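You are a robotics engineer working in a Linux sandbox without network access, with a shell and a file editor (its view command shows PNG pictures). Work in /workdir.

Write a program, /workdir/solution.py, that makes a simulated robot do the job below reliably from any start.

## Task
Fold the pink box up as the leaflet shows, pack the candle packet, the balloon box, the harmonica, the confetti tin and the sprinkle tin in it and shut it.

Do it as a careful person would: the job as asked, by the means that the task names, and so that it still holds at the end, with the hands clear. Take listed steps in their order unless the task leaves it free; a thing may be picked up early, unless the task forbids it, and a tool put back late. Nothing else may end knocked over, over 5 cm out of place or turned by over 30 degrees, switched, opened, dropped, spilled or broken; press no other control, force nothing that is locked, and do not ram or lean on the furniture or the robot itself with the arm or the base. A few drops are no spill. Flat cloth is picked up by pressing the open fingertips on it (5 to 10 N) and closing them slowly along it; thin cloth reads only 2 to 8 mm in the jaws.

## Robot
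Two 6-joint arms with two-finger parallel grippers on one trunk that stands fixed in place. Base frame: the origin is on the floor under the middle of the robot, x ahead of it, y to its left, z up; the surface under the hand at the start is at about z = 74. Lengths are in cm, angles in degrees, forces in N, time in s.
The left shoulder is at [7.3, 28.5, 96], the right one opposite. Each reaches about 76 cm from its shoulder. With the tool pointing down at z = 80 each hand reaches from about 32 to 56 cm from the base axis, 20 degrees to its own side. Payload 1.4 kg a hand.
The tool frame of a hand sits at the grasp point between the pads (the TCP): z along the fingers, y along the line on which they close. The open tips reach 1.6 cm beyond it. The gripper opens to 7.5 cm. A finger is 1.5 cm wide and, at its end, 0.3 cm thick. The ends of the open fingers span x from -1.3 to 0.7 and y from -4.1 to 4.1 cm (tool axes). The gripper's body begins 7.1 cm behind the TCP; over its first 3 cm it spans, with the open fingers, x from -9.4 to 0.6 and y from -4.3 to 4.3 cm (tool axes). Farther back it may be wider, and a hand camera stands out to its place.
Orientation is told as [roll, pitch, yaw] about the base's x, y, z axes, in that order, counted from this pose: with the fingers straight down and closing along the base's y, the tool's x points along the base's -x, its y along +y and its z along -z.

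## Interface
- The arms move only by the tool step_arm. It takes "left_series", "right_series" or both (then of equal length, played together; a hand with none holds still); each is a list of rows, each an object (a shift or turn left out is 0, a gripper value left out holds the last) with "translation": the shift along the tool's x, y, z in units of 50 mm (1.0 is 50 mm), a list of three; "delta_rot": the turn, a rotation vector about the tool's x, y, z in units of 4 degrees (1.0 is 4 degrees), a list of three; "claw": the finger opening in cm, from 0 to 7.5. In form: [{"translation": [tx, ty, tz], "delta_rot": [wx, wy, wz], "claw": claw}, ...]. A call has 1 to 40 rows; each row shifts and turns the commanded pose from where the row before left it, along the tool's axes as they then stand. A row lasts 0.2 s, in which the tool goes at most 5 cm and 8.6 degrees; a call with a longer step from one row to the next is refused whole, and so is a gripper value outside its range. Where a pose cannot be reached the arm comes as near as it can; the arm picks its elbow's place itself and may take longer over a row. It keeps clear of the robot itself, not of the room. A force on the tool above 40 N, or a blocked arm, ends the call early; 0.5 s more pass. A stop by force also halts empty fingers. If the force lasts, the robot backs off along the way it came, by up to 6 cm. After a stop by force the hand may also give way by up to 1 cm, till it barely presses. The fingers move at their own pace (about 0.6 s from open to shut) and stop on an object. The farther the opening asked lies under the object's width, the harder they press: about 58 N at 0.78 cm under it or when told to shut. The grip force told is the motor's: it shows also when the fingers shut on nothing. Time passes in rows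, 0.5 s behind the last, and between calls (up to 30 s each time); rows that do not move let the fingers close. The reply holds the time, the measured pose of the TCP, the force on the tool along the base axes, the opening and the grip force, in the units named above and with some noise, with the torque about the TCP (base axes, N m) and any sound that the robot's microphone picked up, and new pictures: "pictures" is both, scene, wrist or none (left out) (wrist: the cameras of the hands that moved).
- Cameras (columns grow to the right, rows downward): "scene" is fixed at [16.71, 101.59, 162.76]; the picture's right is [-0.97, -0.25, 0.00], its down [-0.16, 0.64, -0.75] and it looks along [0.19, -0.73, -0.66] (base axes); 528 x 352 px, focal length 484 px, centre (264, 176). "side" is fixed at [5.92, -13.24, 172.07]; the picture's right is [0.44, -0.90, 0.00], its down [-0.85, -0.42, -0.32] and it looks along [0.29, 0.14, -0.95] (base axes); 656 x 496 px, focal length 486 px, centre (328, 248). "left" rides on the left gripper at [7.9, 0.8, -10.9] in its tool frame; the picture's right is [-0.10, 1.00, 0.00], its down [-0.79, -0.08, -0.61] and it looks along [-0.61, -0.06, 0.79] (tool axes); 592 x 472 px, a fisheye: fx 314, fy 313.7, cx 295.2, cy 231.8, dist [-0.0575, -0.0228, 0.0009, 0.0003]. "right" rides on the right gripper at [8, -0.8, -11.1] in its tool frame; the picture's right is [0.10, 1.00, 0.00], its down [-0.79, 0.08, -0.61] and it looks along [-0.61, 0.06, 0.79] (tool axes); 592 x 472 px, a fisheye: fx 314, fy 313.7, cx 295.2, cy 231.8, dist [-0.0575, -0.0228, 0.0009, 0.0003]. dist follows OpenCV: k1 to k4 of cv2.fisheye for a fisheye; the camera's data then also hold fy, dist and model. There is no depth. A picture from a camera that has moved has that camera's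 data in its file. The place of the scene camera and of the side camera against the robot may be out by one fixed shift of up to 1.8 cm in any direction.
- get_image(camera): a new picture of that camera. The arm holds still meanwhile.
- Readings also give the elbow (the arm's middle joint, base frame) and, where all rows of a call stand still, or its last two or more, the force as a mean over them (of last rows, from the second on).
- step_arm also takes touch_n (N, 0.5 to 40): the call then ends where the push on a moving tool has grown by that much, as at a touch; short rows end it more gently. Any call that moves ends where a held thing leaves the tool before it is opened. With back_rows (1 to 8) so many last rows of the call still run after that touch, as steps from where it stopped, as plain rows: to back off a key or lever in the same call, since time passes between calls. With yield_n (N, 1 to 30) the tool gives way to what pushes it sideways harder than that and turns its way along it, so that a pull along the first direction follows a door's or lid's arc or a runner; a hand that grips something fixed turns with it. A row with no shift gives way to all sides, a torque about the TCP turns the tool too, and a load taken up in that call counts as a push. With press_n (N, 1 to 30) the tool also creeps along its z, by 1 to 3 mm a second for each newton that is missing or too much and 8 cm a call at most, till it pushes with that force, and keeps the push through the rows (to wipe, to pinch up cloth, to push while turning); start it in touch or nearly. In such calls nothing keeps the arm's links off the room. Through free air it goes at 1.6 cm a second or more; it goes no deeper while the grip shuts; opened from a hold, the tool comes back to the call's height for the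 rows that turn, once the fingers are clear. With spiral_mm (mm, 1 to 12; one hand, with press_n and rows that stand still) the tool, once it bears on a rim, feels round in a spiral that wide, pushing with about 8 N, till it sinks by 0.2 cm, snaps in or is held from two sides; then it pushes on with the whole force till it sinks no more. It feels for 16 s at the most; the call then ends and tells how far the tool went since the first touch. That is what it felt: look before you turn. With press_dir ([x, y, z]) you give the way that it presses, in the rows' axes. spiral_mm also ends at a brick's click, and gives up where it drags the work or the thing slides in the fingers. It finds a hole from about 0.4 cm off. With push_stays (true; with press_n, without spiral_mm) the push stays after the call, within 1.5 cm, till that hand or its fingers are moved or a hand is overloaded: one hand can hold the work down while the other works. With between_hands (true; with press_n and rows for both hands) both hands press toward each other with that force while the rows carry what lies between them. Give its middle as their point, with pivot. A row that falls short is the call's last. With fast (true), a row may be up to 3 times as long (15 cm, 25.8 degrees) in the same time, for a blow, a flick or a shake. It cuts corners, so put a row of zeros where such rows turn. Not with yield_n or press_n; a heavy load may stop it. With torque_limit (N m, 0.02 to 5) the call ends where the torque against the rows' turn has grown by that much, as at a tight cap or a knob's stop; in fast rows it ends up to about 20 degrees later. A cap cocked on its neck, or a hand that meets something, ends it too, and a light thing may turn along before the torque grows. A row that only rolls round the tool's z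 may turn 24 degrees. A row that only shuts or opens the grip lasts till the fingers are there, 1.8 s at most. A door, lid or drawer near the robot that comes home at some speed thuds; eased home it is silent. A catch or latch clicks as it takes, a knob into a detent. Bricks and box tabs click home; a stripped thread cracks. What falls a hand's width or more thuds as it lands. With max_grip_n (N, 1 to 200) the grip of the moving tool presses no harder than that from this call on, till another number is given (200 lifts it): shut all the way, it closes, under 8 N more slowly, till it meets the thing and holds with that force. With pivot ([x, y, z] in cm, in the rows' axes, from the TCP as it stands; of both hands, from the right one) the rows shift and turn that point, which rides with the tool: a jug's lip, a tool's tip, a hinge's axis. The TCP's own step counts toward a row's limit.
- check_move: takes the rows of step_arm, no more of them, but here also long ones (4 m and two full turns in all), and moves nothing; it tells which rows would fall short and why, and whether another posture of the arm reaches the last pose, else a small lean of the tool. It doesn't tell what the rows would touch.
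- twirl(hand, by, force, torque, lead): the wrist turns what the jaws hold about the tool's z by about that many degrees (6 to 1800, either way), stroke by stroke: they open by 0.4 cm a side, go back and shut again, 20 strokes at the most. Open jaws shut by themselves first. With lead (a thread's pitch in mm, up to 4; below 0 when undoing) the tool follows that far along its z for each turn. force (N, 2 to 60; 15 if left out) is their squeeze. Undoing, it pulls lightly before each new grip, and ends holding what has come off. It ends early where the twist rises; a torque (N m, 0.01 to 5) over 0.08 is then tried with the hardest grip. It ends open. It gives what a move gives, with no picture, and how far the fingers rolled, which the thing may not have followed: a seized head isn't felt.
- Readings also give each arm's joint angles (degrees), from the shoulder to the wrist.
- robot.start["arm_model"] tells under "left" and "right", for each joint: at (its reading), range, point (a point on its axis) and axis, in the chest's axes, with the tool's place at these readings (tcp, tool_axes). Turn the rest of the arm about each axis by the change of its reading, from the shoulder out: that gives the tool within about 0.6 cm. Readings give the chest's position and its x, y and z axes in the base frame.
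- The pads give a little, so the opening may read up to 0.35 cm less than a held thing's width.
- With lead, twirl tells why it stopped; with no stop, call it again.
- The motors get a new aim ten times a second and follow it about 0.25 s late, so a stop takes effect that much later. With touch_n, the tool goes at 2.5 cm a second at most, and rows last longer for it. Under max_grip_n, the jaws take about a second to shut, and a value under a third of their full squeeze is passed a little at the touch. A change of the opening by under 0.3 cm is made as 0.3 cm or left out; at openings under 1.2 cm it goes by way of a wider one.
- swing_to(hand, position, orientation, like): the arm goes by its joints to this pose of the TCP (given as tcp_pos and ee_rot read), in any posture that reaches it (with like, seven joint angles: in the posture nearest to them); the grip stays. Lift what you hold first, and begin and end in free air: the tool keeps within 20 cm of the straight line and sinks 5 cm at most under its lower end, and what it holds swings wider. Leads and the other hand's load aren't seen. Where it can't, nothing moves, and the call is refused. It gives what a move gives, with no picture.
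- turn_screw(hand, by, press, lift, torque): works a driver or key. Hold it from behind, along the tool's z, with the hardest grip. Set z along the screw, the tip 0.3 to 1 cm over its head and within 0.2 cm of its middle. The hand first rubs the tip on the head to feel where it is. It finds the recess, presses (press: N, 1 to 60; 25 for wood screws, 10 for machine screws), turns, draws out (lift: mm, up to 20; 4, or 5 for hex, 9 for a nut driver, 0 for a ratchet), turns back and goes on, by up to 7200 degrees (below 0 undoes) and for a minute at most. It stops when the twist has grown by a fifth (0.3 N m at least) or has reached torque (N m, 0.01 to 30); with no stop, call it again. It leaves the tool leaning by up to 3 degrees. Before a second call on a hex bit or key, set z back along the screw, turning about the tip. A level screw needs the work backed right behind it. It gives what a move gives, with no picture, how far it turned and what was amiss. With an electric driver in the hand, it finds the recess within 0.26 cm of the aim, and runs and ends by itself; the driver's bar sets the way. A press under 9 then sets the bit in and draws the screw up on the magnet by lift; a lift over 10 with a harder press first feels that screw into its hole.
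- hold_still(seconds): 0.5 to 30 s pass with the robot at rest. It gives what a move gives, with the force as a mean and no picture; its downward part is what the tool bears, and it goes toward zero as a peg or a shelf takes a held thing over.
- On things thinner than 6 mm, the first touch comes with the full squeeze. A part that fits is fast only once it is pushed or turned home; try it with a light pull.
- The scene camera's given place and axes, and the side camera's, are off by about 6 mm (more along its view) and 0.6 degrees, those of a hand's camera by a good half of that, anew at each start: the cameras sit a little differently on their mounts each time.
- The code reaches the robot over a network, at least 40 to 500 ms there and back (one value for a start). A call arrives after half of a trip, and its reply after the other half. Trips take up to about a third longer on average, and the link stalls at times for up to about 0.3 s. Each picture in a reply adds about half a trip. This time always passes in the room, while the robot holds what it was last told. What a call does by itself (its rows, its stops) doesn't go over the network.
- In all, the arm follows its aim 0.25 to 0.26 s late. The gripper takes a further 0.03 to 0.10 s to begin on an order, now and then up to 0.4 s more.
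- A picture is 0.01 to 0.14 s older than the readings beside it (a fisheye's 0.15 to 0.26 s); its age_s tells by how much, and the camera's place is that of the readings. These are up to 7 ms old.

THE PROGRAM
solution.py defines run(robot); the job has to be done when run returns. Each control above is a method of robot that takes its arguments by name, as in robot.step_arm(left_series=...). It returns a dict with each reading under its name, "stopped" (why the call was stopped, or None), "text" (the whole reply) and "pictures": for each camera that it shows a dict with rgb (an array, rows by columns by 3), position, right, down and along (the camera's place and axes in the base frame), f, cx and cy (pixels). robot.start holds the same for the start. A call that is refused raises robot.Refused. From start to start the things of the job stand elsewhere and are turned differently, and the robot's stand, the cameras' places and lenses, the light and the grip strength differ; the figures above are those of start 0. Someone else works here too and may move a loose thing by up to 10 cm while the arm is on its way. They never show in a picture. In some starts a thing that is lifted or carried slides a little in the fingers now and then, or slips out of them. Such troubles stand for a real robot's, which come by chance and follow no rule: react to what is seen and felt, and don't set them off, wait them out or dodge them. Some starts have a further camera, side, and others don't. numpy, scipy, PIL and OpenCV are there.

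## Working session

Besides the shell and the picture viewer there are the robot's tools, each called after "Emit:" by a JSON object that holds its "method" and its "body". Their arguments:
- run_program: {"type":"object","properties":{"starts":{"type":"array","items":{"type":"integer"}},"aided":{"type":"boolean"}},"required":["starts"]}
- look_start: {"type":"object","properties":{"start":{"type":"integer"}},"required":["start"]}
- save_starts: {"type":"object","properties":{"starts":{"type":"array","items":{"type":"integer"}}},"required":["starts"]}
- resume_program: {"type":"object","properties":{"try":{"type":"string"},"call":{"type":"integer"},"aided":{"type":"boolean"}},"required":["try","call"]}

Start 0 reads:
time_s: 0.0
left_tcp_pos: [27.11, 1.29, 95.28]
left_ee_rot: [1.0, 0.1, -0.3]
left_contact_force: [0.3, 0.0, -0.2]
left_moment: [-0.01, 0.0, 0.02]
left_grip_width: 7.5
left_grasp_force: 0.1
left_joint angles: [48.7, 26.0, 0.0, 78.8, 76.0, 90.5, 48.4]
left_elbow: [14.99, 19.81, 119.68]
right_tcp_pos: [29.08, -26.61, 97.6]
right_ee_rot: [0.5, -0.2, 0.0]
right_contact_force: [-1.0, 0.4, -0.2]
right_moment: [-0.01, 0.01, 0.04]
right_grip_width: 7.5
right_grasp_force: 0.0
right_joint angles: [6.7, 0.8, 0.0, 104.7, 74.2, 89.5, 6.7]
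right_elbow: [8.32, -29.69, 122.39]
chest position: [0.01, 0.0, 96.0]
chest axes: [[1.0, 0.0, 0.0], [0.0, 1.0, 0.0], [0.0, 0.0, 1.0]]
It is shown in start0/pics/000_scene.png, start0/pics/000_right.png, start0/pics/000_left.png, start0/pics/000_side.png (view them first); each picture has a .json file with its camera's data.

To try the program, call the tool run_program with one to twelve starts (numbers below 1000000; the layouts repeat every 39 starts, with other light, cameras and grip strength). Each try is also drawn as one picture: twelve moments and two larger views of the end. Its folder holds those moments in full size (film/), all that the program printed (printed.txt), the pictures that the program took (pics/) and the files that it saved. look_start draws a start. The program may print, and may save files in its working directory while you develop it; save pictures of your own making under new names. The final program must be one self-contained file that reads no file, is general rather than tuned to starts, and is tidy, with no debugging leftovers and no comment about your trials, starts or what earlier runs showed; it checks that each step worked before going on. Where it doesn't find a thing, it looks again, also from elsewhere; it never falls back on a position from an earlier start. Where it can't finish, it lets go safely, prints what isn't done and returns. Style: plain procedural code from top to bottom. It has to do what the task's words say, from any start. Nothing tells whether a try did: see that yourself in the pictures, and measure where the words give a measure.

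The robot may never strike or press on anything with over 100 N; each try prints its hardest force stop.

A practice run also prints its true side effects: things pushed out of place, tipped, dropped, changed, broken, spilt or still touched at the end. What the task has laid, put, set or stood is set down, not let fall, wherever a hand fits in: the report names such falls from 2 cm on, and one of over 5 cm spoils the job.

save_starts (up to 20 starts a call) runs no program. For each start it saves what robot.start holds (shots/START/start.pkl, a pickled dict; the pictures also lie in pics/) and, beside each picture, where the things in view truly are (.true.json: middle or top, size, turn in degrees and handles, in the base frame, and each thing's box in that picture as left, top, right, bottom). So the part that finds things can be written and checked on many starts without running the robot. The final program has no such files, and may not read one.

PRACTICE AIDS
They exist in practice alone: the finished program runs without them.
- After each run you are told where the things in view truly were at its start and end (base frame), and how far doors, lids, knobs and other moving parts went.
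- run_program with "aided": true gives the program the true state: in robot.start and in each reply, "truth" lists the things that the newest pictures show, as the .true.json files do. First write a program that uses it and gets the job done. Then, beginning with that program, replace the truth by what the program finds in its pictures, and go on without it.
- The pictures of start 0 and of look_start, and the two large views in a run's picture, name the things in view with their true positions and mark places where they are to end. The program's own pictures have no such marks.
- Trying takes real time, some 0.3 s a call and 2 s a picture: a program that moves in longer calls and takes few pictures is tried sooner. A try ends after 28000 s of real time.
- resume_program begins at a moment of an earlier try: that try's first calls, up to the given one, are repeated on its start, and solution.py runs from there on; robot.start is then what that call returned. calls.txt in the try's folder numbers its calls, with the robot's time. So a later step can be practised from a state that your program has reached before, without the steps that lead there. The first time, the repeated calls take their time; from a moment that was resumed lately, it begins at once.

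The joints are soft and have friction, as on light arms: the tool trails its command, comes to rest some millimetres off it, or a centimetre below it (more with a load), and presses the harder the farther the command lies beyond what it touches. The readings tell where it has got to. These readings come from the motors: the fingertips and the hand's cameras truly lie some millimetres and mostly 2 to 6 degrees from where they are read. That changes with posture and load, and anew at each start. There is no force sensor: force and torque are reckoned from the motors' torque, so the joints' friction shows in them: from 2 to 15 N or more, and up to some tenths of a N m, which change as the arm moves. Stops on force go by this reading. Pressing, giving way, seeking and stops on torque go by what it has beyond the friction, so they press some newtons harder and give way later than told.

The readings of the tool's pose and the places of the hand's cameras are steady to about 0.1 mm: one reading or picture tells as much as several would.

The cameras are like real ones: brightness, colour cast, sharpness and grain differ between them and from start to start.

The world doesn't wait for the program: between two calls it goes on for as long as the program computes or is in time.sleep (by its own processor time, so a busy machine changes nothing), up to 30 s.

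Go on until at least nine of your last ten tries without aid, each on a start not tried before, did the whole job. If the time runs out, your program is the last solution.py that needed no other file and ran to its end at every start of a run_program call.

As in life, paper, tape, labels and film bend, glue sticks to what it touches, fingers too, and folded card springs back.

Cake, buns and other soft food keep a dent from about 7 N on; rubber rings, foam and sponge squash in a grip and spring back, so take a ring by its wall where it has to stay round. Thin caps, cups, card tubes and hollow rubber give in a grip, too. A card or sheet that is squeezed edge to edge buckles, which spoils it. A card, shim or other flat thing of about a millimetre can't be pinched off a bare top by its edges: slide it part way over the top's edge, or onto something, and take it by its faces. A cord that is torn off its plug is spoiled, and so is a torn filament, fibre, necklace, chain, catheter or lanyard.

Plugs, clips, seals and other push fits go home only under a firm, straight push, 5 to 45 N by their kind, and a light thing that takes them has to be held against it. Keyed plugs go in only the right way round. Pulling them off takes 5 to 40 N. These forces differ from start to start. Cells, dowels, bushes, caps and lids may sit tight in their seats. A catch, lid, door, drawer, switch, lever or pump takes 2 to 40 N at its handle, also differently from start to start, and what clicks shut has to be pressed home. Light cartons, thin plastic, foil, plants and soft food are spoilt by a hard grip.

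```bash
cd /workdir; ls -laR . | head -50; nproc; free -g; python3 -c "import numpy, scipy, cv2, PIL; print(numpy.__version__, scipy.__version__, cv2.__version__, PIL.__version__)"; python3 --version; pip list 2>/dev/null
```

```text
.:
total 16
drwxr-xr-x  4 agent agent 4096 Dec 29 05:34 .
drwxr-xr-x 22 root  root  4096 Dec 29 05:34 ..
drwxr-xr-x  2 agent agent 4096 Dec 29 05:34 pics
drwxr-xr-x  3 agent agent 4096 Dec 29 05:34 start0

./pics:
total 8
drwxr-xr-x 2 agent agent 4096 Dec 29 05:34 .
drwxr-xr-x 4 agent agent 4096 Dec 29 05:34 ..

./start0:
total 12
drwxr-xr-x 3 agent agent 4096 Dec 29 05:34 .
drwxr-xr-x 4 agent agent 4096 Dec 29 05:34 ..
drwxr-xr-x 2 agent agent 4096 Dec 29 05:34 pics

./start0/pics:
total 1540
drwxr-xr-x 2 agent agent   4096 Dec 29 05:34 .
drwxr-xr-x 3 agent agent   4096 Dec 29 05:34 ..
-rw-r--r-- 1 agent agent    272 Jan  1  1970 000_left.json
-rw-r--r-- 1 agent agent 426517 Jan  1  1970 000_left.png
-rw-r--r-- 1 agent agent    273 Jan  1  1970 000_right.json
-rw-r--r-- 1 agent agent 365856 Jan  1  1970 000_right.png
-rw-r--r-- 1 agent agent    198 Jan  1  1970 000_scene.json
-rw-r--r-- 1 agent agent 261604 Jan  1  1970 000_scene.png
-rw-r--r-- 1 agent agent    195 Jan  1  1970 000_side.json
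-rw-r--r-- 1 agent agent 490591 Jan  1  1970 000_side.png
2
               total        used        free      shared  buff/cache   available
Mem:               3           0           3           0           0           3
Swap:              0           0           0
2.3.5 1.16.1 4.12.0 12.3.0
Python 3.13.15
```

View /workdir/start0/pics/000_scene.png

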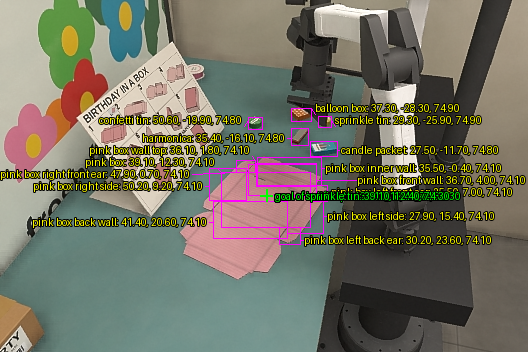

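View /workdir/start0/pics/000_side.png

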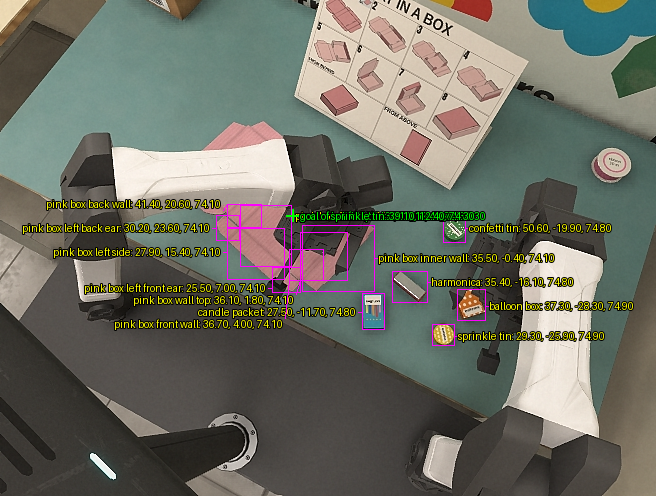

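View /workdir/start0/pics/000_left.png

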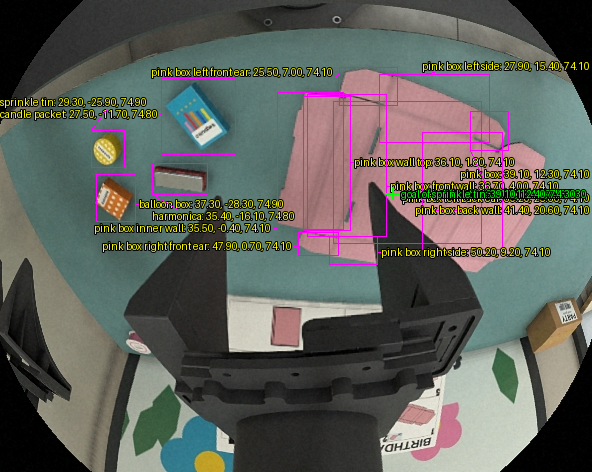

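View /workdir/start0/pics/000_right.png

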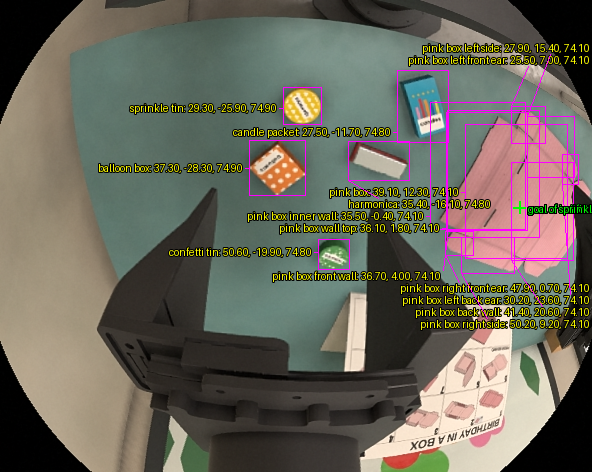

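Emit:
{"method": "save_starts", "body": {"starts": [0,1,2,3,4,5,6,7,8,9,10,11,12,13,14,15,16,17,18,19]}}

```text
shots/0: start.pkl, pics/000_scene.true.json, pics/000_right.true.json, pics/000_left.true.json, pics/000_side.true.json
shots/1: start.pkl, pics/000_scene.true.json, pics/000_right.true.json, pics/000_left.true.json, pics/000_side.true.json
shots/2: start.pkl, pics/000_scene.true.json, pics/000_right.true.json, pics/000_left.true.json, pics/000_side.true.json
shots/3: start.pkl, pics/000_scene.true.json, pics/000_right.true.json, pics/000_left.true.json, pics/000_side.true.json
shots/4: start.pkl, pics/000_scene.true.json, pics/000_right.true.json, pics/000_left.true.json, pics/000_side.true.json
shots/5: start.pkl, pics/000_scene.true.json, pics/000_right.true.json, pics/000_left.true.json, pics/000_side.true.json
shots/6: start.pkl, pics/000_scene.true.json, pics/000_right.true.json, pics/000_left.true.json, pics/000_side.true.json
shots/7: start.pkl, pics/000_scene.true.json, pics/000_right.true.json, pics/000_left.true.json, pics/000_side.true.json
shots/8: start.pkl, pics/000_scene.true.json, pics/000_right.true.json, pics/000_left.true.json, pics/000_side.true.json
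shots/9: start.pkl, pics/000_scene.true.json, pics/000_right.true.json, pics/000_left.true.json, pics/000_side.true.json
shots/10: start.pkl, pics/000_scene.true.json, pics/000_right.true.json, pics/000_left.true.json, pics/000_side.true.json
shots/11: start.pkl, pics/000_scene.true.json, pics/000_right.true.json, pics/000_left.true.json, pics/000_side.true.json
shots/12: start.pkl, pics/000_scene.true.json, pics/000_right.true.json, pics/000_left.true.json, pics/000_side.true.json
shots/13: start.pkl, pics/000_scene.true.json, pics/000_right.true.json, pics/000_left.true.json, pics/000_side.true.json
shots/14: start.pkl, pics/000_scene.true.json, pics/000_right.true.json, pics/000_left.true.json, pics/000_side.true.json
shots/15: start.pkl, pics/000_scene.true.json, pics/000_right.true.json, pics/000_left.true.json, pics/000_side.true.json
shots/16: start.pkl, pics/000_scene.true.json, pics/000_right.true.json, pics/000_left.true.json, pics/000_side.true.json
shots/17: start.pkl, pics/000_scene.true.json, pics/000_right.true.json, pics/000_left.true.json, pics/000_side.true.json
shots/18: start.pkl, pics/000_scene.true.json, pics/000_right.true.json, pics/000_left.true.json, pics/000_side.true.json
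shots/19: start.pkl, pics/000_scene.true.json, pics/000_right.true.json, pics/000_left.true.json, pics/000_side.true.json
```

```bash
cd /workdir; cat start0/pics/*.json; ls shots shots/0 shots/0/*
```

```text
{"position": [19.21, 1.83, 106.24], "right": [0.1041, 0.9944, 0.0163], "down": [0.789, -0.0926, 0.6073], "along": [0.6055, -0.0504, -0.7943], "f": 314.0, "cx": 295.2, "cy": 231.8, "fy": 313.7, "dist": [-0.0575, -0.0228, 0.0009, 0.0003], "model": "fisheye", "age_s": 0.241}{"position": [20.94, -27.58, 108.55], "right": [-0.0975, 0.9952, 0.0081], "down": [0.7855, 0.072, 0.6146], "along": [0.6111, 0.0662, -0.7888], "f": 314.0, "cx": 295.2, "cy": 231.8, "fy": 313.7, "dist": [-0.0575, -0.0228, 0.0009, 0.0003], "model": "fisheye", "age_s": 0.174}{"position": [16.71, 101.59, 162.76], "right": [-0.9693, -0.2459, 0.0], "down": [-0.1615, 0.6366, -0.7541], "along": [0.1855, -0.7309, -0.6568], "f": 483.6, "cx": 264.0, "cy": 176.0, "age_s": 0.106}{"position": [5.92, -13.24, 172.07], "right": [0.4412, -0.8974, 0.0], "down": [-0.8496, -0.4177, -0.3221], "along": [0.289, 0.1421, -0.9467], "f": 485.7, "cx": 328.0, "cy": 248.0, "age_s": 0.121}shots/0/start.pkl

shots:
0
1
10
11
12
13
14
15
16
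17
18
19
2
3
4
5
6
7
8
9

shots/0:
pics
start.pkl

shots/0/pics:
000_left.json
000_left.png
000_left.true.json
000_right.json
000_right.png
000_right.true.json
000_scene.json
000_scene.png
000_scene.true.json
000_side.json
000_side.png
000_side.true.json
```

```bash
cd /workdir; cat shots/0/pics/000_scene.true.json; echo; python3 -c "
import pickle
d=pickle.load(open('shots/0/start.pkl','rb'))
for k,v in d.items():
    if k=='pictures':
        for c,p in v.items(): print(c,{a:(b if a!='rgb' else b.shape) for a,b in p.items()})
    else: print(k,v)
"
```

```text
{"time_s": 0.0, "things": [{"name": "pink box", "centre": [39.1, 12.3, 74.1], "size": [19.3, 13.3, 0.3], "yaw": -16.0, "tilt": 0, "foot_top_z": [74.0, 74.3], "box": [221, 172, 310, 227]}, {"name": "candle packet", "centre": [27.5, -11.7, 74.8], "size": [4.0, 7.0, 1.7], "yaw": 117.0, "tilt": 0, "foot_top_z": [74.0, 75.7], "box": [310, 141, 337, 156]}, {"name": "pink box inside", "top": [39.1, 12.4, 74.3], "size": [16.6, 9.6], "yaw": -16.0}, {"name": "balloon box", "centre": [37.3, -28.3, 74.9], "size": [4.5, 5.0, 1.8], "yaw": -47.0, "tilt": 0, "foot_top_z": [74.0, 75.8], "box": [291, 108, 311, 121]}, {"name": "harmonica", "centre": [35.4, -16.1, 74.8], "size": [7.0, 2.5, 1.7], "yaw": -105.0, "tilt": 0, "foot_top_z": [74.0, 75.7], "box": [291, 128, 308, 145]}, {"name": "confetti tin", "centre": [50.6, -19.9, 74.8], "size": [4.4, 4.4, 1.7], "yaw": 65.0, "tilt": 0, "foot_top_z": [74.0, 75.7], "box": [248, 117, 262, 129]}, {"name": "sprinkle tin", "centre": [29.3, -25.9, 74.9], "size": [4.0, 4.0, 1.8], "yaw": -146.0, "tilt": 0, "foot_top_z": [74.0, 75.8], "box": [318, 116, 331, 127]}, {"name": "pink box left front ear", "centre": [25.5, 7.0, 74.1], "handles": [[25.8, 5.0, 74.1]], "moves": "turns", "axis": [-0.96, 0.27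, 0.0], "pivot": [26.1, 9.3, 74.1], "now": 0.0, "shut_open": [90.0, 0.0], "box": [310, 185, 327, 201]}, {"name": "pink box inner wall", "centre": [35.5, -0.4, 74.1], "handles": [[35.2, -1.5, 74.1]], "moves": "turns", "axis": [-0.96, 0.27, 0.0], "pivot": [36.0, 1.5, 74.1], "now": 0.0, "shut_open": [90.0, 0.0], "box": [257, 157, 321, 185]}, {"name": "pink box wall top", "centre": [36.1, 1.8, 74.1], "moves": "turns", "axis": [-0.96, 0.27, 0.0], "pivot": [36.2, 2.1, 74.1], "now": -0.0, "shut_open": [90.0, 0.0], "box": [256, 163, 316, 186]}, {"name": "pink box front wall", "centre": [36.7, 4.0, 74.1], "moves": "turns", "axis": [-0.96, 0.27, 0.0], "pivot": [37.3, 5.9, 74.1], "now": -0.0, "shut_open": [90.0, 0.0], "box": [248, 164, 316, 195]}, {"name": "pink box left side", "centre": [27.9, 15.4, 74.1], "moves": "turns", "axis": [0.27, 0.96, 0.0], "pivot": [29.8, 14.9, 74.1], "now": 0.0, "shut_open": [90.0, 0.0], "box": [287, 196, 323, 233]}, {"name": "pink box right front ear", "centre": [47.9, 0.7, 74.1], "handles": [[47.0, -0.9, 74.1]], "moves": "turns", "axis": [-0.96, 0.27, 0.0], "pivot": [48.6, 3.1, 74.1], "now": 0.0, "shut_open": [90.0, 0.0], "box": [236, 160, 255, 172]}, {"name": "pink box left back ear", "centre": [30.2, 23.6, 74.1], "handles": [[31.4, 25.0, 74.1]], "moves": "turns", "axis": [0.96, -0.27, 0.0], "pivot": [29.5, 21.5, 74.1], "now": 0.0, "shut_open": [90.0, 0.0], "box": [279, 227, 300, 244]}, {"name": "pink box back wall", "centre": [41.4, 20.6, 74.1], "moves": "turns", "axis": [0.96, -0.27, 0.0], "pivot": [40.8, 18.7, 74.1], "now": -0.0, "shut_open": [90.0, 0.0], "box": [213, 201, 287, 238]}, {"name": "pink box right side", "centre": [50.2, 9.2, 74.1], "moves": "turns", "axis": [-0.27, -0.96, 0.0], "pivot": [48.4, 9.7, 74.1], "now": 0.0, "shut_open": [90.0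, 0.0], "box": [209, 168, 246, 200]}]}
stopped None
text time_s: 0.0
left_tcp_pos: [27.11, 1.29, 95.28]
left_ee_rot: [1.0, 0.1, -0.3]
left_contact_force: [0.3, 0.0, -0.2]
left_moment: [-0.01, 0.0, 0.02]
left_grip_width: 7.5
left_grasp_force: 0.1
left_joint angles: [48.7, 26.0, 0.0, 78.8, 76.0, 90.5, 48.4]
left_elbow: [14.99, 19.81, 119.68]
right_tcp_pos: [29.08, -26.61, 97.6]
right_ee_rot: [0.5, -0.2, 0.0]
right_contact_force: [-1.0, 0.4, -0.2]
right_moment: [-0.01, 0.01, 0.04]
right_grip_width: 7.5
right_grasp_force: 0.0
right_joint angles: [6.7, 0.8, 0.0, 104.7, 74.2, 89.5, 6.7]
right_elbow: [8.32, -29.69, 122.39]
chest position: [0.01, 0.0, 96.0]
chest axes: [[1.0, 0.0, 0.0], [0.0, 1.0, 0.0], [0.0, 0.0, 1.0]]
time_s 0.0
left_tcp_pos [27.11, 1.29, 95.28]
left_ee_rot [1.0, 0.1, -0.3]
left_contact_force [0.3, 0.0, -0.2]
left_moment [-0.01, 0.0, 0.02]
left_grip_width 7.5
left_grasp_force 0.1
left_joint angles [48.7, 26.0, 0.0, 78.8, 76.0, 90.5, 48.4]
left_elbow [14.99, 19.81, 119.68]
right_tcp_pos [29.08, -26.61, 97.6]
right_ee_rot [0.5, -0.2, 0.0]
right_contact_force [-1.0, 0.4, -0.2]
right_moment [-0.01, 0.01, 0.04]
right_grip_width 7.5
right_grasp_force 0.0
right_joint angles [6.7, 0.8, 0.0, 104.7, 74.2, 89.5, 6.7]
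right_elbow [8.32, -29.69, 122.39]
chest position [0.01, 0.0, 96.0]
chest axes [[1.0, 0.0, 0.0], [0.0, 1.0, 0.0], [0.0, 0.0, 1.0]]
scene {'position': array([ 16.71, 101.59, 162.76]), 'right': array([-0.9693, -0.2459,  0.    ]), 'down': array([-0.1615,  0.6366, -0.7541]), 'along': array([ 0.1855, -0.7309, -0.6568]), 'f': 483.6, 'cx': 264.0, 'cy': 176.0, 'age_s': 0.106, 'rgb': (352, 528, 3)}
right {'position': array([ 20.94, -27.58, 108.55]), 'right': array([-0.0975,  0.9952,  0.0081]), 'down': array([0.7855, 0.072 , 0.6146]), 'along': array([ 0.6111,  0.0662, -0.7888]), 'f': 314.0, 'cx': 295.2, 'cy': 231.8, 'fy': 313.7, 'dist': array([-0.0575, -0.0228,  0.0009,  0.0003]), 'model': 'fisheye', 'age_s': 0.174, 'rgb': (472, 592, 3)}
left {'position': array([ 19.21,   1.83, 106.24]), 'right': array([0.1041, 0.9944, 0.0163]), 'down': array([ 0.789 , -0.0926,  0.6073]), 'along': array([ 0.6055, -0.0504, -0.7943]), 'f': 314.0, 'cx': 295.2, 'cy': 231.8, 'fy': 313.7, 'dist': array([-0.0575, -0.0228,  0.0009,  0.0003]), 'model': 'fisheye', 'age_s': 0.241, 'rgb': (472, 592, 3)}
side {'position': array([  5.92, -13.24, 172.07]), 'right': array([ 0.4412, -0.8974,  0.    ]), 'down': array([-0.8496, -0.4177, -0.3221]), 'along': array([ 0.289 ,  0.1421, -0.9467]), 'f': 485.7, 'cx': 328.0, 'cy': 248.0, 'age_s': 0.121, 'rgb': (496, 656, 3)}
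arm_model {'left': {'at': [48.67, 25.98, 0.0, 78.81, 76.04, 90.55, 48.35], 'range': [[-148.0, 173.0], [-88.0, 118.0], [0.0, 0.0], [2.0, 175.0], [-88.0, 88.0], [2.0, 178.0], [-118.0, 118.0]], 'point': [[6.0, 30.0, -4.09], [7.32, 28.5, 0.0], [7.32, 28.5, 0.0], [14.96, 19.81, 23.73], [31.61, 0.88, 23.28], [34.15, -2.01, 15.82], [31.54, 1.02, 12.35]], 'axis': [[0.0, 0.0, -1.0], [0.7509, 0.6605, 0.0], [0.0, 0.0, 0.0], [0.7509, 0.6605, 0.0], [0.7509, 0.6605, 0.0], [0.6604, -0.7508, -0.0145], [0.0024, -0.0172, 0.9999]], 'slides': [False, False, False, False, False, False, False], 'tcp': [27.11, 1.27, -0.74], 'tool_axes': [[-1.0, 0.0055, 0.0025], [0.0056, 0.9998, 0.0172], [-0.0024, 0.0172, -0.9999]]}, 'right': {'at': [6.73, 0.78, 0.0, 104.69, 74.24, 89.53, 6.69], 'range': [[-148.0, 173.0], [-88.0, 118.0], [0.0, 0.0], [2.0, 175.0], [-88.0, 88.0], [2.0, 178.0], [-118.0, 118.0]], 'point': [[6.0, -30.0, -4.09], [7.99, -29.76, 0.0], [7.99, -29.76, 0.0], [8.34, -29.72, 26.4], [33.38, -26.76, 25.64], [37.34, -26.3, 18.26], [33.43, -26.73, 14.71]], 'axis': [[0.0, 0.0, 1.0], [-0.1173, 0.9931, 0.0], [0.0, 0.0, 0.0], [-0.1173, 0.9931, 0.0], [-0.1173, 0.9931, 0.0], [-0.9931, -0.1173, -0.0049], [0.0039, 0.0087, -1.0]], 'slides': [False, False, False, False, False, False, False], 'tcp': [29.08, -26.62, 1.6], 'tool_axes': [[-1.0, -0.0008, -0.0039], [-0.0008, 1.0, 0.0087], [0.0039, 0.0087, -1.0]]}}
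```

Emit:
{"method": "save_starts", "body": {"starts": [20,21,22,23,24,25,26,27,28,29,30,31,32,33,34,35,36,37,38]}}

```text
shots/20: start.pkl, pics/000_scene.true.json, pics/000_right.true.json, pics/000_left.true.json, pics/000_side.true.json
shots/21: start.pkl, pics/000_scene.true.json, pics/000_right.true.json, pics/000_left.true.json, pics/000_side.true.json
shots/22: start.pkl, pics/000_scene.true.json, pics/000_right.true.json, pics/000_left.true.json, pics/000_side.true.json
shots/23: start.pkl, pics/000_scene.true.json, pics/000_right.true.json, pics/000_left.true.json, pics/000_side.true.json
shots/24: start.pkl, pics/000_scene.true.json, pics/000_right.true.json, pics/000_left.true.json, pics/000_side.true.json
shots/25: start.pkl, pics/000_scene.true.json, pics/000_right.true.json, pics/000_left.true.json, pics/000_side.true.json
shots/26: start.pkl, pics/000_scene.true.json, pics/000_right.true.json, pics/000_left.true.json, pics/000_side.true.json
shots/27: start.pkl, pics/000_scene.true.json, pics/000_right.true.json, pics/000_left.true.json, pics/000_side.true.json
shots/28: start.pkl, pics/000_scene.true.json, pics/000_right.true.json, pics/000_left.true.json, pics/000_side.true.json
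shots/29: start.pkl, pics/000_scene.true.json, pics/000_right.true.json, pics/000_left.true.json, pics/000_side.true.json
shots/30: start.pkl, pics/000_scene.true.json, pics/000_right.true.json, pics/000_left.true.json, pics/000_side.true.json
shots/31: start.pkl, pics/000_scene.true.json, pics/000_right.true.json, pics/000_left.true.json, pics/000_side.true.json
shots/32: start.pkl, pics/000_scene.true.json, pics/000_right.true.json, pics/000_left.true.json, pics/000_side.true.json
shots/33: start.pkl, pics/000_scene.true.json, pics/000_right.true.json, pics/000_left.true.json, pics/000_side.true.json
shots/34: start.pkl, pics/000_scene.true.json, pics/000_right.true.json, pics/000_left.true.json, pics/000_side.true.json
shots/35: start.pkl, pics/000_scene.true.json, pics/000_right.true.json, pics/000_left.true.json, pics/000_side.true.json
shots/36: start.pkl, pics/000_scene.true.json, pics/000_right.true.json, pics/000_left.true.json, pics/000_side.true.json
shots/37: start.pkl, pics/000_scene.true.json, pics/000_right.true.json, pics/000_left.true.json, pics/000_side.true.json
shots/38: start.pkl, pics/000_scene.true.json, pics/000_right.true.json, pics/000_left.true.json, pics/000_side.true.json
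```

```bash
cd /workdir; mkdir -p tools tmp; cat > tools/summ.py <<'E'
import json,pickle,glob
for s in range(39):
    th={}
    for f in glob.glob(f'shots/{s}/pics/*.true.json'):
        for t in json.load(open(f))['things']: th[t['name']]=t
    d=pickle.load(open(f'shots/{s}/start.pkl','rb'))
    b=th['pink box']
    print(s,b['centre'],b['size'],b['yaw'],th['pink box inside']['size'],list(d['pictures']),d['left_tcp_pos'],d['right_tcp_pos'],d['chest position'])
    print('     ',' | '.join(f"{n[:6]} {th[n]['centre']} {th[n]['size']} {th[n]['yaw']}" for n in ['candle packet','balloon box','harmonica','confetti tin','sprinkle tin'] if n in th))
    if s<39: print('     ',[n for n in th if not n.startswith('pink box') and n not in ['candle packet','balloon box','harmonica','confetti tin','sprinkle tin']])
names=set()
for f in glob.glob(f'shots/*/pics/*.true.json'):
    for t in json.load(open(f))['things']: names.add(t['name'])
print(names)
E
python3 tools/summ.py | grep -v '^ *\[\]$'
```

```text
0 [39.1, 12.3, 74.1] [19.3, 13.3, 0.3] -16.0 [16.6, 9.6] ['scene', 'right', 'left', 'side'] [27.11, 1.29, 95.28] [29.08, -26.61, 97.6] [0.01, 0.0, 96.0]
      candle [27.5, -11.7, 74.8] [4.0, 7.0, 1.7] 117.0 | balloo [37.3, -28.3, 74.9] [4.5, 5.0, 1.8] -47.0 | harmon [35.4, -16.1, 74.8] [7.0, 2.5, 1.7] -105.0 | confet [50.6, -19.9, 74.8] [4.4, 4.4, 1.7] 65.0 | sprink [29.3, -25.9, 74.9] [4.0, 4.0, 1.8] -146.0
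1 [54.2, 20.1, 74.1] [19.3, 13.3, 0.3] 21.0 [16.6, 9.6] ['scene', 'right', 'left', 'side'] [30.03, 14.57, 98.87] [31.76, -9.91, 97.68] [0.0, 0.01, 95.99]
      candle [36.5, 9.7, 74.8] [4.0, 7.0, 1.7] 161.0 | balloo [47.4, -10.9, 74.9] [4.5, 5.0, 1.8] 4.0 | harmon [48.6, -23.4, 74.8] [7.0, 2.5, 1.7] 78.0 | confet [34.4, -20.0, 74.8] [4.4, 4.4, 1.7] -144.0 | sprink [44.6, -0.2, 74.9] [4.0, 4.0, 1.8] 165.0
2 [53.9, 19.8, 74.1] [19.3, 13.3, 0.3] 22.0 [16.6, 9.6] ['scene', 'right', 'left', 'side'] [35.08, 18.59, 95.26] [26.18, -46.03, 101.11] [0.01, -0.02, 95.99]
      candle [61.6, -1.3, 74.8] [4.0, 7.0, 1.7] -105.0 | balloo [71.4, -15.9, 74.9] [4.5, 5.0, 1.8] 56.0 | harmon [52.9, -17.8, 74.8] [7.0, 2.5, 1.7] -174.0 | confet [42.0, -14.9, 74.8] [4.4, 4.4, 1.7] 93.0 | sprink [49.6, -7.0, 74.9] [4.0, 4.0, 1.8] -89.0
3 [45.5, 26.0, 74.1] [19.3, 13.3, 0.3] 29.0 [16.6, 9.6] ['scene', 'right', 'left', 'side'] [33.16, 26.21, 95.17] [29.47, -40.9, 95.12] [0.01, -0.0, 96.01]
      candle [57.8, 2.0, 74.8] [4.0, 7.0, 1.7] -92.0 | balloo [44.9, -6.3, 74.9] [4.5, 5.0, 1.8] -101.0 | harmon [33.3, -5.0, 74.8] [7.0, 2.5, 1.7] 139.0 | confet [25.6, 21.7, 74.8] [4.4, 4.4, 1.7] -16.0 | sprink [25.3, 3.3, 74.9] [4.0, 4.0, 1.8] -106.0
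4 [44.4, 20.5, 74.1] [19.3, 13.3, 0.3] -10.0 [16.6, 9.6] ['scene', 'right', 'left', 'side'] [33.94, 20.18, 95.17] [31.07, -12.04, 95.16] [0.0, -0.01, 96.01]
      candle [57.4, -1.9, 74.8] [4.0, 7.0, 1.7] 70.0 | balloo [50.9, -13.8, 74.9] [4.5, 5.0, 1.8] 8.0 | harmon [45.7, -1.7, 74.8] [7.0, 2.5, 1.7] -42.0 | confet [30.8, 1.5, 74.8] [4.4, 4.4, 1.7] 1.0 | sprink [34.4, -7.8, 74.9] [4.0, 4.0, 1.8] 76.0
5 [33.4, 11.0, 74.1] [19.3, 13.3, 0.3] 23.0 [16.6, 9.6] ['scene', 'right', 'left', 'side'] [32.68, 7.85, 95.16] [35.3, -17.68, 95.19] [0.01, 0.01, 96.0]
      candle [34.3, -20.2, 74.8] [4.0, 7.0, 1.7] -144.0 | balloo [52.1, -17.0, 74.9] [4.5, 5.0, 1.8] 63.0 | harmon [41.2, -10.5, 74.8] [7.0, 2.5, 1.7] 30.0 | confet [51.0, -5.2, 74.8] [4.4, 4.4, 1.7] -107.0 | sprink [36.8, -30.9, 74.9] [4.0, 4.0, 1.8] 34.0
6 [46.6, 12.7, 74.1] [19.3, 13.3, 0.3] 3.0 [16.6, 9.6] ['scene', 'right', 'left', 'side'] [31.14, 11.64, 95.14] [25.04, -48.2, 98.29] [-0.01, -0.02, 96.03]
      candle [49.6, -9.0, 74.8] [4.0, 7.0, 1.7] 141.0 | balloo [60.9, -14.0, 74.9] [4.5, 5.0, 1.8] -6.0 | harmon [51.4, -32.4, 74.8] [7.0, 2.5, 1.7] 43.0 | confet [65.8, 3.2, 74.8] [4.4, 4.4, 1.7] 10.0 | sprink [52.4, -23.4, 74.9] [4.0, 4.0, 1.8] 136.0
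7 [39.3, 15.7, 74.1] [19.3, 13.3, 0.3] -24.0 [16.6, 9.6] ['scene', 'right', 'left', 'side'] [25.68, 9.52, 100.99] [33.55, -20.91, 98.47] [-0.02, 0.01, 95.99]
      candle [34.8, -29.4, 74.8] [4.0, 7.0, 1.7] 33.0 | balloo [39.1, -12.7, 74.9] [4.5, 5.0, 1.8] 108.0 | harmon [48.5, -6.8, 74.8] [7.0, 2.5, 1.7] -166.0 | confet [55.4, -14.1, 74.8] [4.4, 4.4, 1.7] 170.0 | sprink [46.5, -14.7, 74.9] [4.0, 4.0, 1.8] -32.0
8 [50.4, 13.6, 74.1] [19.3, 13.3, 0.3] 1.0 [16.6, 9.6] ['scene', 'right', 'left', 'side'] [31.8, 10.71, 95.13] [35.84, -16.29, 95.15] [-0.0, 0.01, 96.0]
      candle [49.9, -11.0, 74.8] [4.0, 7.0, 1.7] -163.0 | balloo [40.7, -10.0, 74.9] [4.5, 5.0, 1.8] -135.0 | harmon [58.7, -7.3, 74.8] [7.0, 2.5, 1.7] 22.0 | confet [61.1, -14.7, 74.8] [4.4, 4.4, 1.7] -39.0 | sprink [68.5, 3.5, 74.9] [4.0, 4.0, 1.8] -104.0
9 [43.0, 14.3, 74.1] [19.3, 13.3, 0.3] 13.0 [16.6, 9.6] ['scene', 'right', 'left', 'side'] [30.81, 12.63, 97.34] [34.09, -19.98, 95.14] [0.01, -0.0, 96.02]
      candle [36.0, -10.9, 74.8] [4.0, 7.0, 1.7] 169.0 | balloo [54.3, -14.2, 74.9] [4.5, 5.0, 1.8] 58.0 | harmon [42.6, -22.1, 74.8] [7.0, 2.5, 1.7] -164.0 | confet [27.2, -4.5, 74.8] [4.4, 4.4, 1.7] 15.0 | sprink [43.2, -6.9, 74.9] [4.0, 4.0, 1.8] -174.0
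10 [41.7, 27.8, 74.1] [19.3, 13.3, 0.3] -35.0 [16.6, 9.6] ['scene', 'right', 'left', 'side'] [32.86, 21.81, 95.21] [26.77, -4.85, 95.32] [-0.01, -0.01, 96.0]
      candle [32.7, -8.4, 74.8] [4.0, 7.0, 1.7] -154.0 | balloo [57.7, 7.6, 74.9] [4.5, 5.0, 1.8] -94.0 | harmon [48.6, 1.2, 74.8] [7.0, 2.5, 1.7] 98.0 | confet [54.7, -9.2, 74.8] [4.4, 4.4, 1.7] 98.0 | sprink [29.2, 3.2, 74.9] [4.0, 4.0, 1.8] -69.0
11 [52.3, 17.3, 74.1] [19.3, 13.3, 0.3] 11.0 [16.6, 9.6] ['scene', 'right', 'left', 'side'] [29.86, 15.25, 102.55] [24.89, -11.38, 102.29] [-0.0, 0.0, 96.0]
      candle [57.0, -16.2, 74.8] [4.0, 7.0, 1.7] -124.0 | balloo [71.6, -2.9, 74.9] [4.5, 5.0, 1.8] 73.0 | harmon [47.1, -5.0, 74.8] [7.0, 2.5, 1.7] 138.0 | confet [60.4, -6.8, 74.8] [4.4, 4.4, 1.7] 73.0 | sprink [37.3, -6.2, 74.9] [4.0, 4.0, 1.8] 1.0
12 [40.7, 16.5, 74.1] [19.3, 13.3, 0.3] 10.0 [16.6, 9.6] ['scene', 'right', 'left', 'side'] [32.5, 8.45, 95.18] [30.2, -14.31, 101.18] [0.02, -0.0, 96.01]
      candle [48.8, -3.5, 74.8] [4.0, 7.0, 1.7] -147.0 | balloo [30.1, -20.9, 74.9] [4.5, 5.0, 1.8] -58.0 | harmon [38.2, -6.5, 74.8] [7.0, 2.5, 1.7] -154.0 | confet [28.8, -6.8, 74.8] [4.4, 4.4, 1.7] -13.0 | sprink [42.8, -15.7, 74.9] [4.0, 4.0, 1.8] 46.0
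13 [35.5, 22.9, 74.1] [19.3, 13.3, 0.3] 31.0 [16.6, 9.6] ['scene', 'right', 'left', 'side'] [34.16, 19.98, 95.16] [31.68, -10.4, 97.92] [0.0, 0.01, 96.0]
      candle [38.4, -5.5, 74.8] [4.0, 7.0, 1.7] -83.0 | balloo [51.1, -5.9, 74.9] [4.5, 5.0, 1.8] 168.0 | harmon [23.1, 3.6, 74.8] [7.0, 2.5, 1.7] -157.0 | confet [54.7, 3.0, 74.8] [4.4, 4.4, 1.7] 37.0 | sprink [54.0, -13.6, 74.9] [4.0, 4.0, 1.8] 150.0
14 [49.1, 17.9, 74.1] [19.3, 13.3, 0.3] -3.0 [16.6, 9.6] ['scene', 'right', 'left', 'side'] [31.67, 10.18, 98.56] [30.0, -14.81, 99.42] [0.0, 0.01, 95.99]
      candle [49.8, -25.7, 74.8] [4.0, 7.0, 1.7] 123.0 | balloo [34.6, -26.3, 74.9] [4.5, 5.0, 1.8] 124.0 | harmon [25.7, -12.2, 74.8] [7.0, 2.5, 1.7] -43.0 | confet [52.1, -9.8, 74.8] [4.4, 4.4, 1.7] 63.0 | sprink [37.0, -10.5, 74.9] [4.0, 4.0, 1.8] 174.0
15 [41.8, 34.5, 74.1] [19.3, 13.3, 0.3] 8.0 [16.6, 9.6] ['scene', 'right', 'left', 'side'] [37.08, 34.52, 95.2] [32.53, -8.04, 95.27] [0.0, 0.0, 96.0]
      candle [28.8, -8.0, 74.8] [4.0, 7.0, 1.7] -126.0 | balloo [49.6, -2.3, 74.9] [4.5, 5.0, 1.8] -67.0 | harmon [35.8, 7.2, 74.8] [7.0, 2.5, 1.7] 173.0 | confet [27.9, 3.1, 74.8] [4.4, 4.4, 1.7] -80.0 | sprink [37.7, -0.4, 74.9] [4.0, 4.0, 1.8] 73.0
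16 [39.3, 19.4, 74.1] [19.3, 13.3, 0.3] 14.0 [16.6, 9.6] ['scene', 'right', 'left', 'side'] [30.76, 13.4, 95.29] [29.39, -15.88, 101.34] [-0.0, 0.02, 96.0]
      candle [41.2, -23.6, 74.8] [4.0, 7.0, 1.7] -57.0 | balloo [58.6, -3.9, 74.9] [4.5, 5.0, 1.8] -57.0 | harmon [46.4, -6.7, 74.8] [7.0, 2.5, 1.7] -17.0 | confet [30.2, -10.0, 74.8] [4.4, 4.4, 1.7] 140.0 | sprink [50.0, -21.7, 74.9] [4.0, 4.0, 1.8] 175.0
17 [45.9, 14.9, 74.1] [19.3, 13.3, 0.3] 26.0 [16.6, 9.6] ['scene', 'right', 'left', 'side'] [31.11, 11.86, 95.23] [28.13, -17.94, 102.07] [-0.01, -0.0, 96.01]
      candle [41.0, -16.5, 74.8] [4.0, 7.0, 1.7] -25.0 | balloo [45.6, -28.1, 74.9] [4.5, 5.0, 1.8] -175.0 | harmon [30.0, -4.2, 74.8] [7.0, 2.5, 1.7] -142.0 | confet [53.6, -12.1, 74.8] [4.4, 4.4, 1.7] -130.0 | sprink [39.4, -8.3, 74.9] [4.0, 4.0, 1.8] -105.0
18 [39.1, 25.1, 74.1] [19.3, 13.3, 0.3] 3.0 [16.6, 9.6] ['scene', 'right', 'left', 'side'] [34.85, 18.35, 95.27] [25.74, -8.81, 101.02] [0.0, -0.0, 96.0]
      candle [44.3, -13.4, 74.8] [4.0, 7.0, 1.7] -176.0 | balloo [36.6, -24.7, 74.9] [4.5, 5.0, 1.8] 154.0 | harmon [56.9, 13.5, 74.8] [7.0, 2.5, 1.7] 54.0 | confet [56.2, 2.6, 74.8] [4.4, 4.4, 1.7] -156.0 | sprink [42.7, -3.2, 74.9] [4.0, 4.0, 1.8] -108.0
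19 [49.8, 16.7, 74.1] [19.3, 13.3, 0.3] -7.0 [16.6, 9.6] ['scene', 'right', 'left', 'side'] [25.86, 8.58, 99.89] [30.95, -12.29, 99.22] [0.0, 0.01, 96.0]
      candle [33.3, -4.0, 74.8] [4.0, 7.0, 1.7] 26.0 | balloo [29.2, -22.5, 74.9] [4.5, 5.0, 1.8] -40.0 | harmon [36.4, -17.1, 74.8] [7.0, 2.5, 1.7] -105.0 | confet [24.3, -6.7, 74.8] [4.4, 4.4, 1.7] 42.0 | sprink [56.4, -15.1, 74.9] [4.0, 4.0, 1.8] 100.0
20 [37.0, 20.3, 74.1] [19.3, 13.3, 0.3] 32.0 [16.6, 9.6] ['scene', 'right', 'left', 'side'] [30.78, 13.21, 95.19] [32.25, -9.5, 95.17] [-0.0, -0.03, 96.01]
      candle [32.1, -18.1, 74.8] [4.0, 7.0, 1.7] -56.0 | balloo [25.5, -6.0, 74.9] [4.5, 5.0, 1.8] 143.0 | harmon [35.0, -2.4, 74.8] [7.0, 2.5, 1.7] -72.0 | confet [23.6, 3.2, 74.8] [4.4, 4.4, 1.7] -116.0 | sprink [50.3, -3.1, 74.9] [4.0, 4.0, 1.8] -93.0
21 [50.2, 31.0, 74.1] [19.3, 13.3, 0.3] -2.0 [16.6, 9.6] ['scene', 'right', 'left', 'side'] [30.21, 25.18, 95.17] [28.9, -42.17, 98.77] [-0.01, -0.01, 96.01]
      candle [38.6, -3.7, 74.8] [4.0, 7.0, 1.7] -158.0 | balloo [42.8, 7.7, 74.9] [4.5, 5.0, 1.8] -104.0 | harmon [52.2, -14.3, 74.8] [7.0, 2.5, 1.7] 72.0 | confet [55.7, -5.3, 74.8] [4.4, 4.4, 1.7] -73.0 | sprink [46.7, -3.3, 74.9] [4.0, 4.0, 1.8] 56.0
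22 [40.5, 13.4, 74.1] [19.3, 13.3, 0.3] 6.0 [16.6, 9.6] ['scene', 'right', 'left', 'side'] [31.72, 9.98, 95.23] [35.9, -16.54, 95.18] [0.0, 0.01, 95.99]
      candle [32.6, -18.7, 74.8] [4.0, 7.0, 1.7] -65.0 | balloo [45.5, -16.2, 74.9] [4.5, 5.0, 1.8] -53.0 | harmon [24.9, -2.7, 74.8] [7.0, 2.5, 1.7] 66.0 | confet [45.6, -6.5, 74.8] [4.4, 4.4, 1.7] -63.0 | sprink [36.1, -8.1, 74.9] [4.0, 4.0, 1.8] 39.0
23 [33.2, 10.0, 74.1] [19.3, 13.3, 0.3] -7.0 [16.6, 9.6] ['scene', 'right', 'left', 'side'] [27.28, 2.36, 95.39] [33.87, -29.79, 95.25] [-0.02, -0.0, 96.02]
      candle [20.9, -24.7, 74.8] [4.0, 7.0, 1.7] 101.0 | balloo [46.6, -20.2, 74.9] [4.5, 5.0, 1.8] -77.0 | harmon [38.8, -23.8, 74.8] [7.0, 2.5, 1.7] -105.0 | confet [36.5, -13.9, 74.8] [4.4, 4.4, 1.7] -20.0 | sprink [28.9, -16.5, 74.9] [4.0, 4.0, 1.8] -125.0
24 [43.0, 28.1, 74.1] [19.3, 13.3, 0.3] -34.0 [16.6, 9.6] ['scene', 'right', 'left', 'side'] [33.67, 21.16, 95.21] [32.18, -9.6, 95.27] [0.01, -0.01, 96.0]
      candle [32.6, -10.5, 74.8] [4.0, 7.0, 1.7] 28.0 | balloo [54.7, -3.9, 74.9] [4.5, 5.0, 1.8] -138.0 | harmon [30.2, 1.8, 74.8] [7.0, 2.5, 1.7] 86.0 | confet [47.5, 5.3, 74.8] [4.4, 4.4, 1.7] 51.0 | sprink [54.5, 4.5, 74.9] [4.0, 4.0, 1.8] 76.0
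25 [43.1, 27.7, 74.1] [19.3, 13.3, 0.3] -11.0 [16.6, 9.6] ['scene', 'right', 'left', 'side'] [31.89, 23.33, 95.21] [29.36, -41.36, 99.61] [0.01, 0.01, 96.0]
      candle [59.8, -12.8, 74.8] [4.0, 7.0, 1.7] 16.0 | balloo [45.3, 6.4, 74.9] [4.5, 5.0, 1.8] 32.0 | harmon [43.2, -2.9, 74.8] [7.0, 2.5, 1.7] 80.0 | confet [53.5, 7.6, 74.8] [4.4, 4.4, 1.7] -132.0 | sprink [31.1, 1.8, 74.9] [4.0, 4.0, 1.8] 81.0
26 [50.6, 25.1, 74.1] [19.3, 13.3, 0.3] 16.0 [16.6, 9.6] ['scene', 'right', 'left', 'side'] [34.33, 19.23, 95.16] [32.19, -8.28, 95.17] [0.0, -0.01, 96.0]
      candle [64.2, 5.2, 74.8] [4.0, 7.0, 1.7] -88.0 | balloo [52.4, -1.2, 74.9] [4.5, 5.0, 1.8] 40.0 | harmon [40.7, -11.2, 74.8] [7.0, 2.5, 1.7] -137.0 | confet [58.4, -17.7, 74.8] [4.4, 4.4, 1.7] 132.0 | sprink [40.1, 5.0, 74.9] [4.0, 4.0, 1.8] 110.0
27 [52.2, 7.9, 74.1] [19.3, 13.3, 0.3] -31.0 [16.6, 9.6] ['scene', 'right', 'left', 'side'] [32.91, 7.05, 95.5] [31.21, -24.15, 98.25] [-0.0, -0.01, 96.01]
      candle [40.2, -17.9, 74.8] [4.0, 7.0, 1.7] -82.0 | balloo [54.1, -18.9, 74.9] [4.5, 5.0, 1.8] -130.0 | harmon [35.4, -6.2, 74.8] [7.0, 2.5, 1.7] -176.0 | confet [35.1, -25.1, 74.8] [4.4, 4.4, 1.7] -19.0 | sprink [42.3, -30.7, 74.9] [4.0, 4.0, 1.8] 160.0
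28 [36.2, 16.2, 74.1] [19.3, 13.3, 0.3] -14.0 [16.6, 9.6] ['scene', 'right', 'left', 'side'] [30.95, 12.37, 95.28] [30.38, -14.02, 101.9] [0.0, -0.01, 96.01]
      candle [39.9, -16.9, 74.8] [4.0, 7.0, 1.7] 138.0 | balloo [46.9, -7.3, 74.9] [4.5, 5.0, 1.8] -10.0 | harmon [24.4, -20.4, 74.8] [7.0, 2.5, 1.7] 151.0 | confet [22.6, -3.0, 74.8] [4.4, 4.4, 1.7] 135.0 | sprink [30.4, -5.3, 74.9] [4.0, 4.0, 1.8] 6.0
29 [38.6, 8.0, 74.1] [19.3, 13.3, 0.3] 23.0 [16.6, 9.6] ['scene', 'right', 'left', 'side'] [27.03, 4.53, 95.25] [30.62, -24.7, 102.91] [0.01, -0.01, 95.99]
      candle [37.0, -23.8, 74.8] [4.0, 7.0, 1.7] 62.0 | balloo [44.8, -15.0, 74.9] [4.5, 5.0, 1.8] 171.0 | harmon [25.4, -13.9, 74.8] [7.0, 2.5, 1.7] -43.0 | confet [34.0, -14.5, 74.8] [4.4, 4.4, 1.7] -162.0 | sprink [58.5, -3.7, 74.9] [4.0, 4.0, 1.8] 11.0
30 [35.7, 21.6, 74.1] [19.3, 13.3, 0.3] 19.0 [16.6, 9.6] ['scene', 'right', 'left', 'side'] [27.18, 19.35, 102.19] [26.58, -5.58, 95.23] [-0.0, 0.0, 96.0]
      candle [39.2, -20.7, 74.8] [4.0, 7.0, 1.7] -4.0 | balloo [30.2, -2.6, 74.9] [4.5, 5.0, 1.8] 147.0 | harmon [21.0, -3.6, 74.8] [7.0, 2.5, 1.7] 83.0 | confet [42.2, 0.7, 74.8] [4.4, 4.4, 1.7] 103.0 | sprink [18.4, 11.1, 74.9] [4.0, 4.0, 1.8] -108.0
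31 [53.1, 26.2, 74.1] [19.3, 13.3, 0.3] -36.0 [16.6, 9.6] ['scene', 'right', 'left', 'side'] [37.03, 25.35, 95.21] [27.8, -44.6, 95.09] [0.0, -0.01, 95.99]
      candle [56.5, -17.8, 74.8] [4.0, 7.0, 1.7] 40.0 | balloo [59.4, -1.1, 74.9] [4.5, 5.0, 1.8] 91.0 | harmon [45.6, -3.7, 74.8] [7.0, 2.5, 1.7] 171.0 | confet [43.2, -19.8, 74.8] [4.4, 4.4, 1.7] -99.0 | sprink [66.9, 2.7, 74.9] [4.0, 4.0, 1.8] 46.0
32 [44.0, 9.8, 74.1] [19.3, 13.3, 0.3] 15.0 [16.6, 9.6] ['scene', 'right', 'left', 'side'] [32.28, 9.45, 95.22] [33.4, -20.72, 98.07] [0.0, -0.0, 96.0]
      candle [54.3, -30.5, 74.8] [4.0, 7.0, 1.7] 23.0 | balloo [54.0, -11.6, 74.9] [4.5, 5.0, 1.8] -99.0 | harmon [36.4, -12.3, 74.8] [7.0, 2.5, 1.7] 165.0 | confet [40.0, -21.0, 74.8] [4.4, 4.4, 1.7] 108.0 | sprink [51.5, -20.6, 74.9] [4.0, 4.0, 1.8] 158.0
33 [46.0, 4.4, 74.1] [19.3, 13.3, 0.3] -6.0 [16.6, 9.6] ['scene', 'right', 'left', 'side'] [26.75, 4.95, 99.86] [33.0, -21.63, 95.14] [0.0, -0.01, 95.98]
      candle [47.9, -18.8, 74.8] [4.0, 7.0, 1.7] 176.0 | balloo [60.4, -28.7, 74.9] [4.5, 5.0, 1.8] 13.0 | harmon [61.9, -12.5, 74.8] [7.0, 2.5, 1.7] 174.0 | confet [63.1, -5.4, 74.8] [4.4, 4.4, 1.7] -173.0 | sprink [72.1, -8.4, 74.9] [4.0, 4.0, 1.8] 31.0
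34 [48.1, 20.3, 74.1] [19.3, 13.3, 0.3] 14.0 [16.6, 9.6] ['scene', 'right', 'left', 'side'] [35.87, 16.74, 95.15] [26.8, -45.67, 95.04] [-0.0, 0.01, 95.99]
      candle [52.8, -18.8, 74.8] [4.0, 7.0, 1.7] -154.0 | balloo [64.6, -15.8, 74.9] [4.5, 5.0, 1.8] 105.0 | harmon [33.4, -9.5, 74.8] [7.0, 2.5, 1.7] -93.0 | confet [46.6, -4.1, 74.8] [4.4, 4.4, 1.7] -14.0 | sprink [67.6, -2.2, 74.9] [4.0, 4.0, 1.8] 164.0
35 [40.7, 4.7, 74.1] [19.3, 13.3, 0.3] 14.0 [16.6, 9.6] ['scene', 'right', 'left', 'side'] [27.39, 1.74, 95.27] [29.57, -26.05, 101.62] [-0.01, 0.0, 95.99]
      candle [32.0, -19.2, 74.8] [4.0, 7.0, 1.7] -130.0 | balloo [42.7, -21.8, 74.9] [4.5, 5.0, 1.8] 4.0 | harmon [38.5, -31.6, 74.8] [7.0, 2.5, 1.7] -1.0 | confet [59.4, -16.5, 74.8] [4.4, 4.4, 1.7] 159.0 | sprink [50.8, -19.1, 74.9] [4.0, 4.0, 1.8] -72.0
36 [39.3, 12.9, 74.1] [19.3, 13.3, 0.3] -30.0 [16.6, 9.6] ['scene', 'right', 'left', 'side'] [30.96, 12.22, 95.17] [32.82, -22.1, 95.19] [-0.01, 0.0, 96.01]
      candle [32.3, -21.5, 74.8] [4.0, 7.0, 1.7] -77.0 | balloo [28.1, -9.7, 74.9] [4.5, 5.0, 1.8] 108.0 | harmon [51.3, -26.6, 74.8] [7.0, 2.5, 1.7] 47.0 | confet [53.8, -10.1, 74.8] [4.4, 4.4, 1.7] 130.0 | sprink [44.3, -12.0, 74.9] [4.0, 4.0, 1.8] -84.0
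37 [50.3, 18.0, 74.1] [19.3, 13.3, 0.3] -9.0 [16.6, 9.6] ['scene', 'right', 'left', 'side'] [32.03, 9.47, 95.3] [30.57, -13.76, 101.86] [0.0, -0.0, 96.0]
      candle [38.4, -11.0, 74.8] [4.0, 7.0, 1.7] 86.0 | balloo [51.5, -16.7, 74.9] [4.5, 5.0, 1.8] 99.0 | harmon [44.3, -30.4, 74.8] [7.0, 2.5, 1.7] 100.0 | confet [49.1, -6.0, 74.8] [4.4, 4.4, 1.7] -11.0 | sprink [67.2, -6.8, 74.9] [4.0, 4.0, 1.8] 113.0
38 [46.7, 13.3, 74.1] [19.3, 13.3, 0.3] 0.0 [16.6, 9.6] ['scene', 'right', 'left', 'side'] [26.66, 6.8, 100.36] [30.46, -55.05, 95.22] [0.02, 0.01, 95.99]
      candle [41.3, -15.9, 74.8] [4.0, 7.0, 1.7] 79.0 | balloo [55.6, -26.4, 74.9] [4.5, 5.0, 1.8] -102.0 | harmon [51.8, -10.2, 74.8] [7.0, 2.5, 1.7] -109.0 | confet [64.5, -19.0, 74.8] [4.4, 4.4, 1.7] -152.0 | sprink [42.6, -8.2, 74.9] [4.0, 4.0, 1.8] -101.0
{'pink box back wall', 'pink box right front ear', 'pink box lid flap', 'confetti tin', 'pink box front wall', 'sprinkle tin', 'balloon box', 'pink box lid', 'pink box right side', 'pink box', 'candle packet', 'pink box left back ear', 'pink box left side', 'pink box wall top', 'harmonica', 'pink box left front ear', 'pink box inner wall', 'pink box inside', 'pink box left lid wing'}
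```

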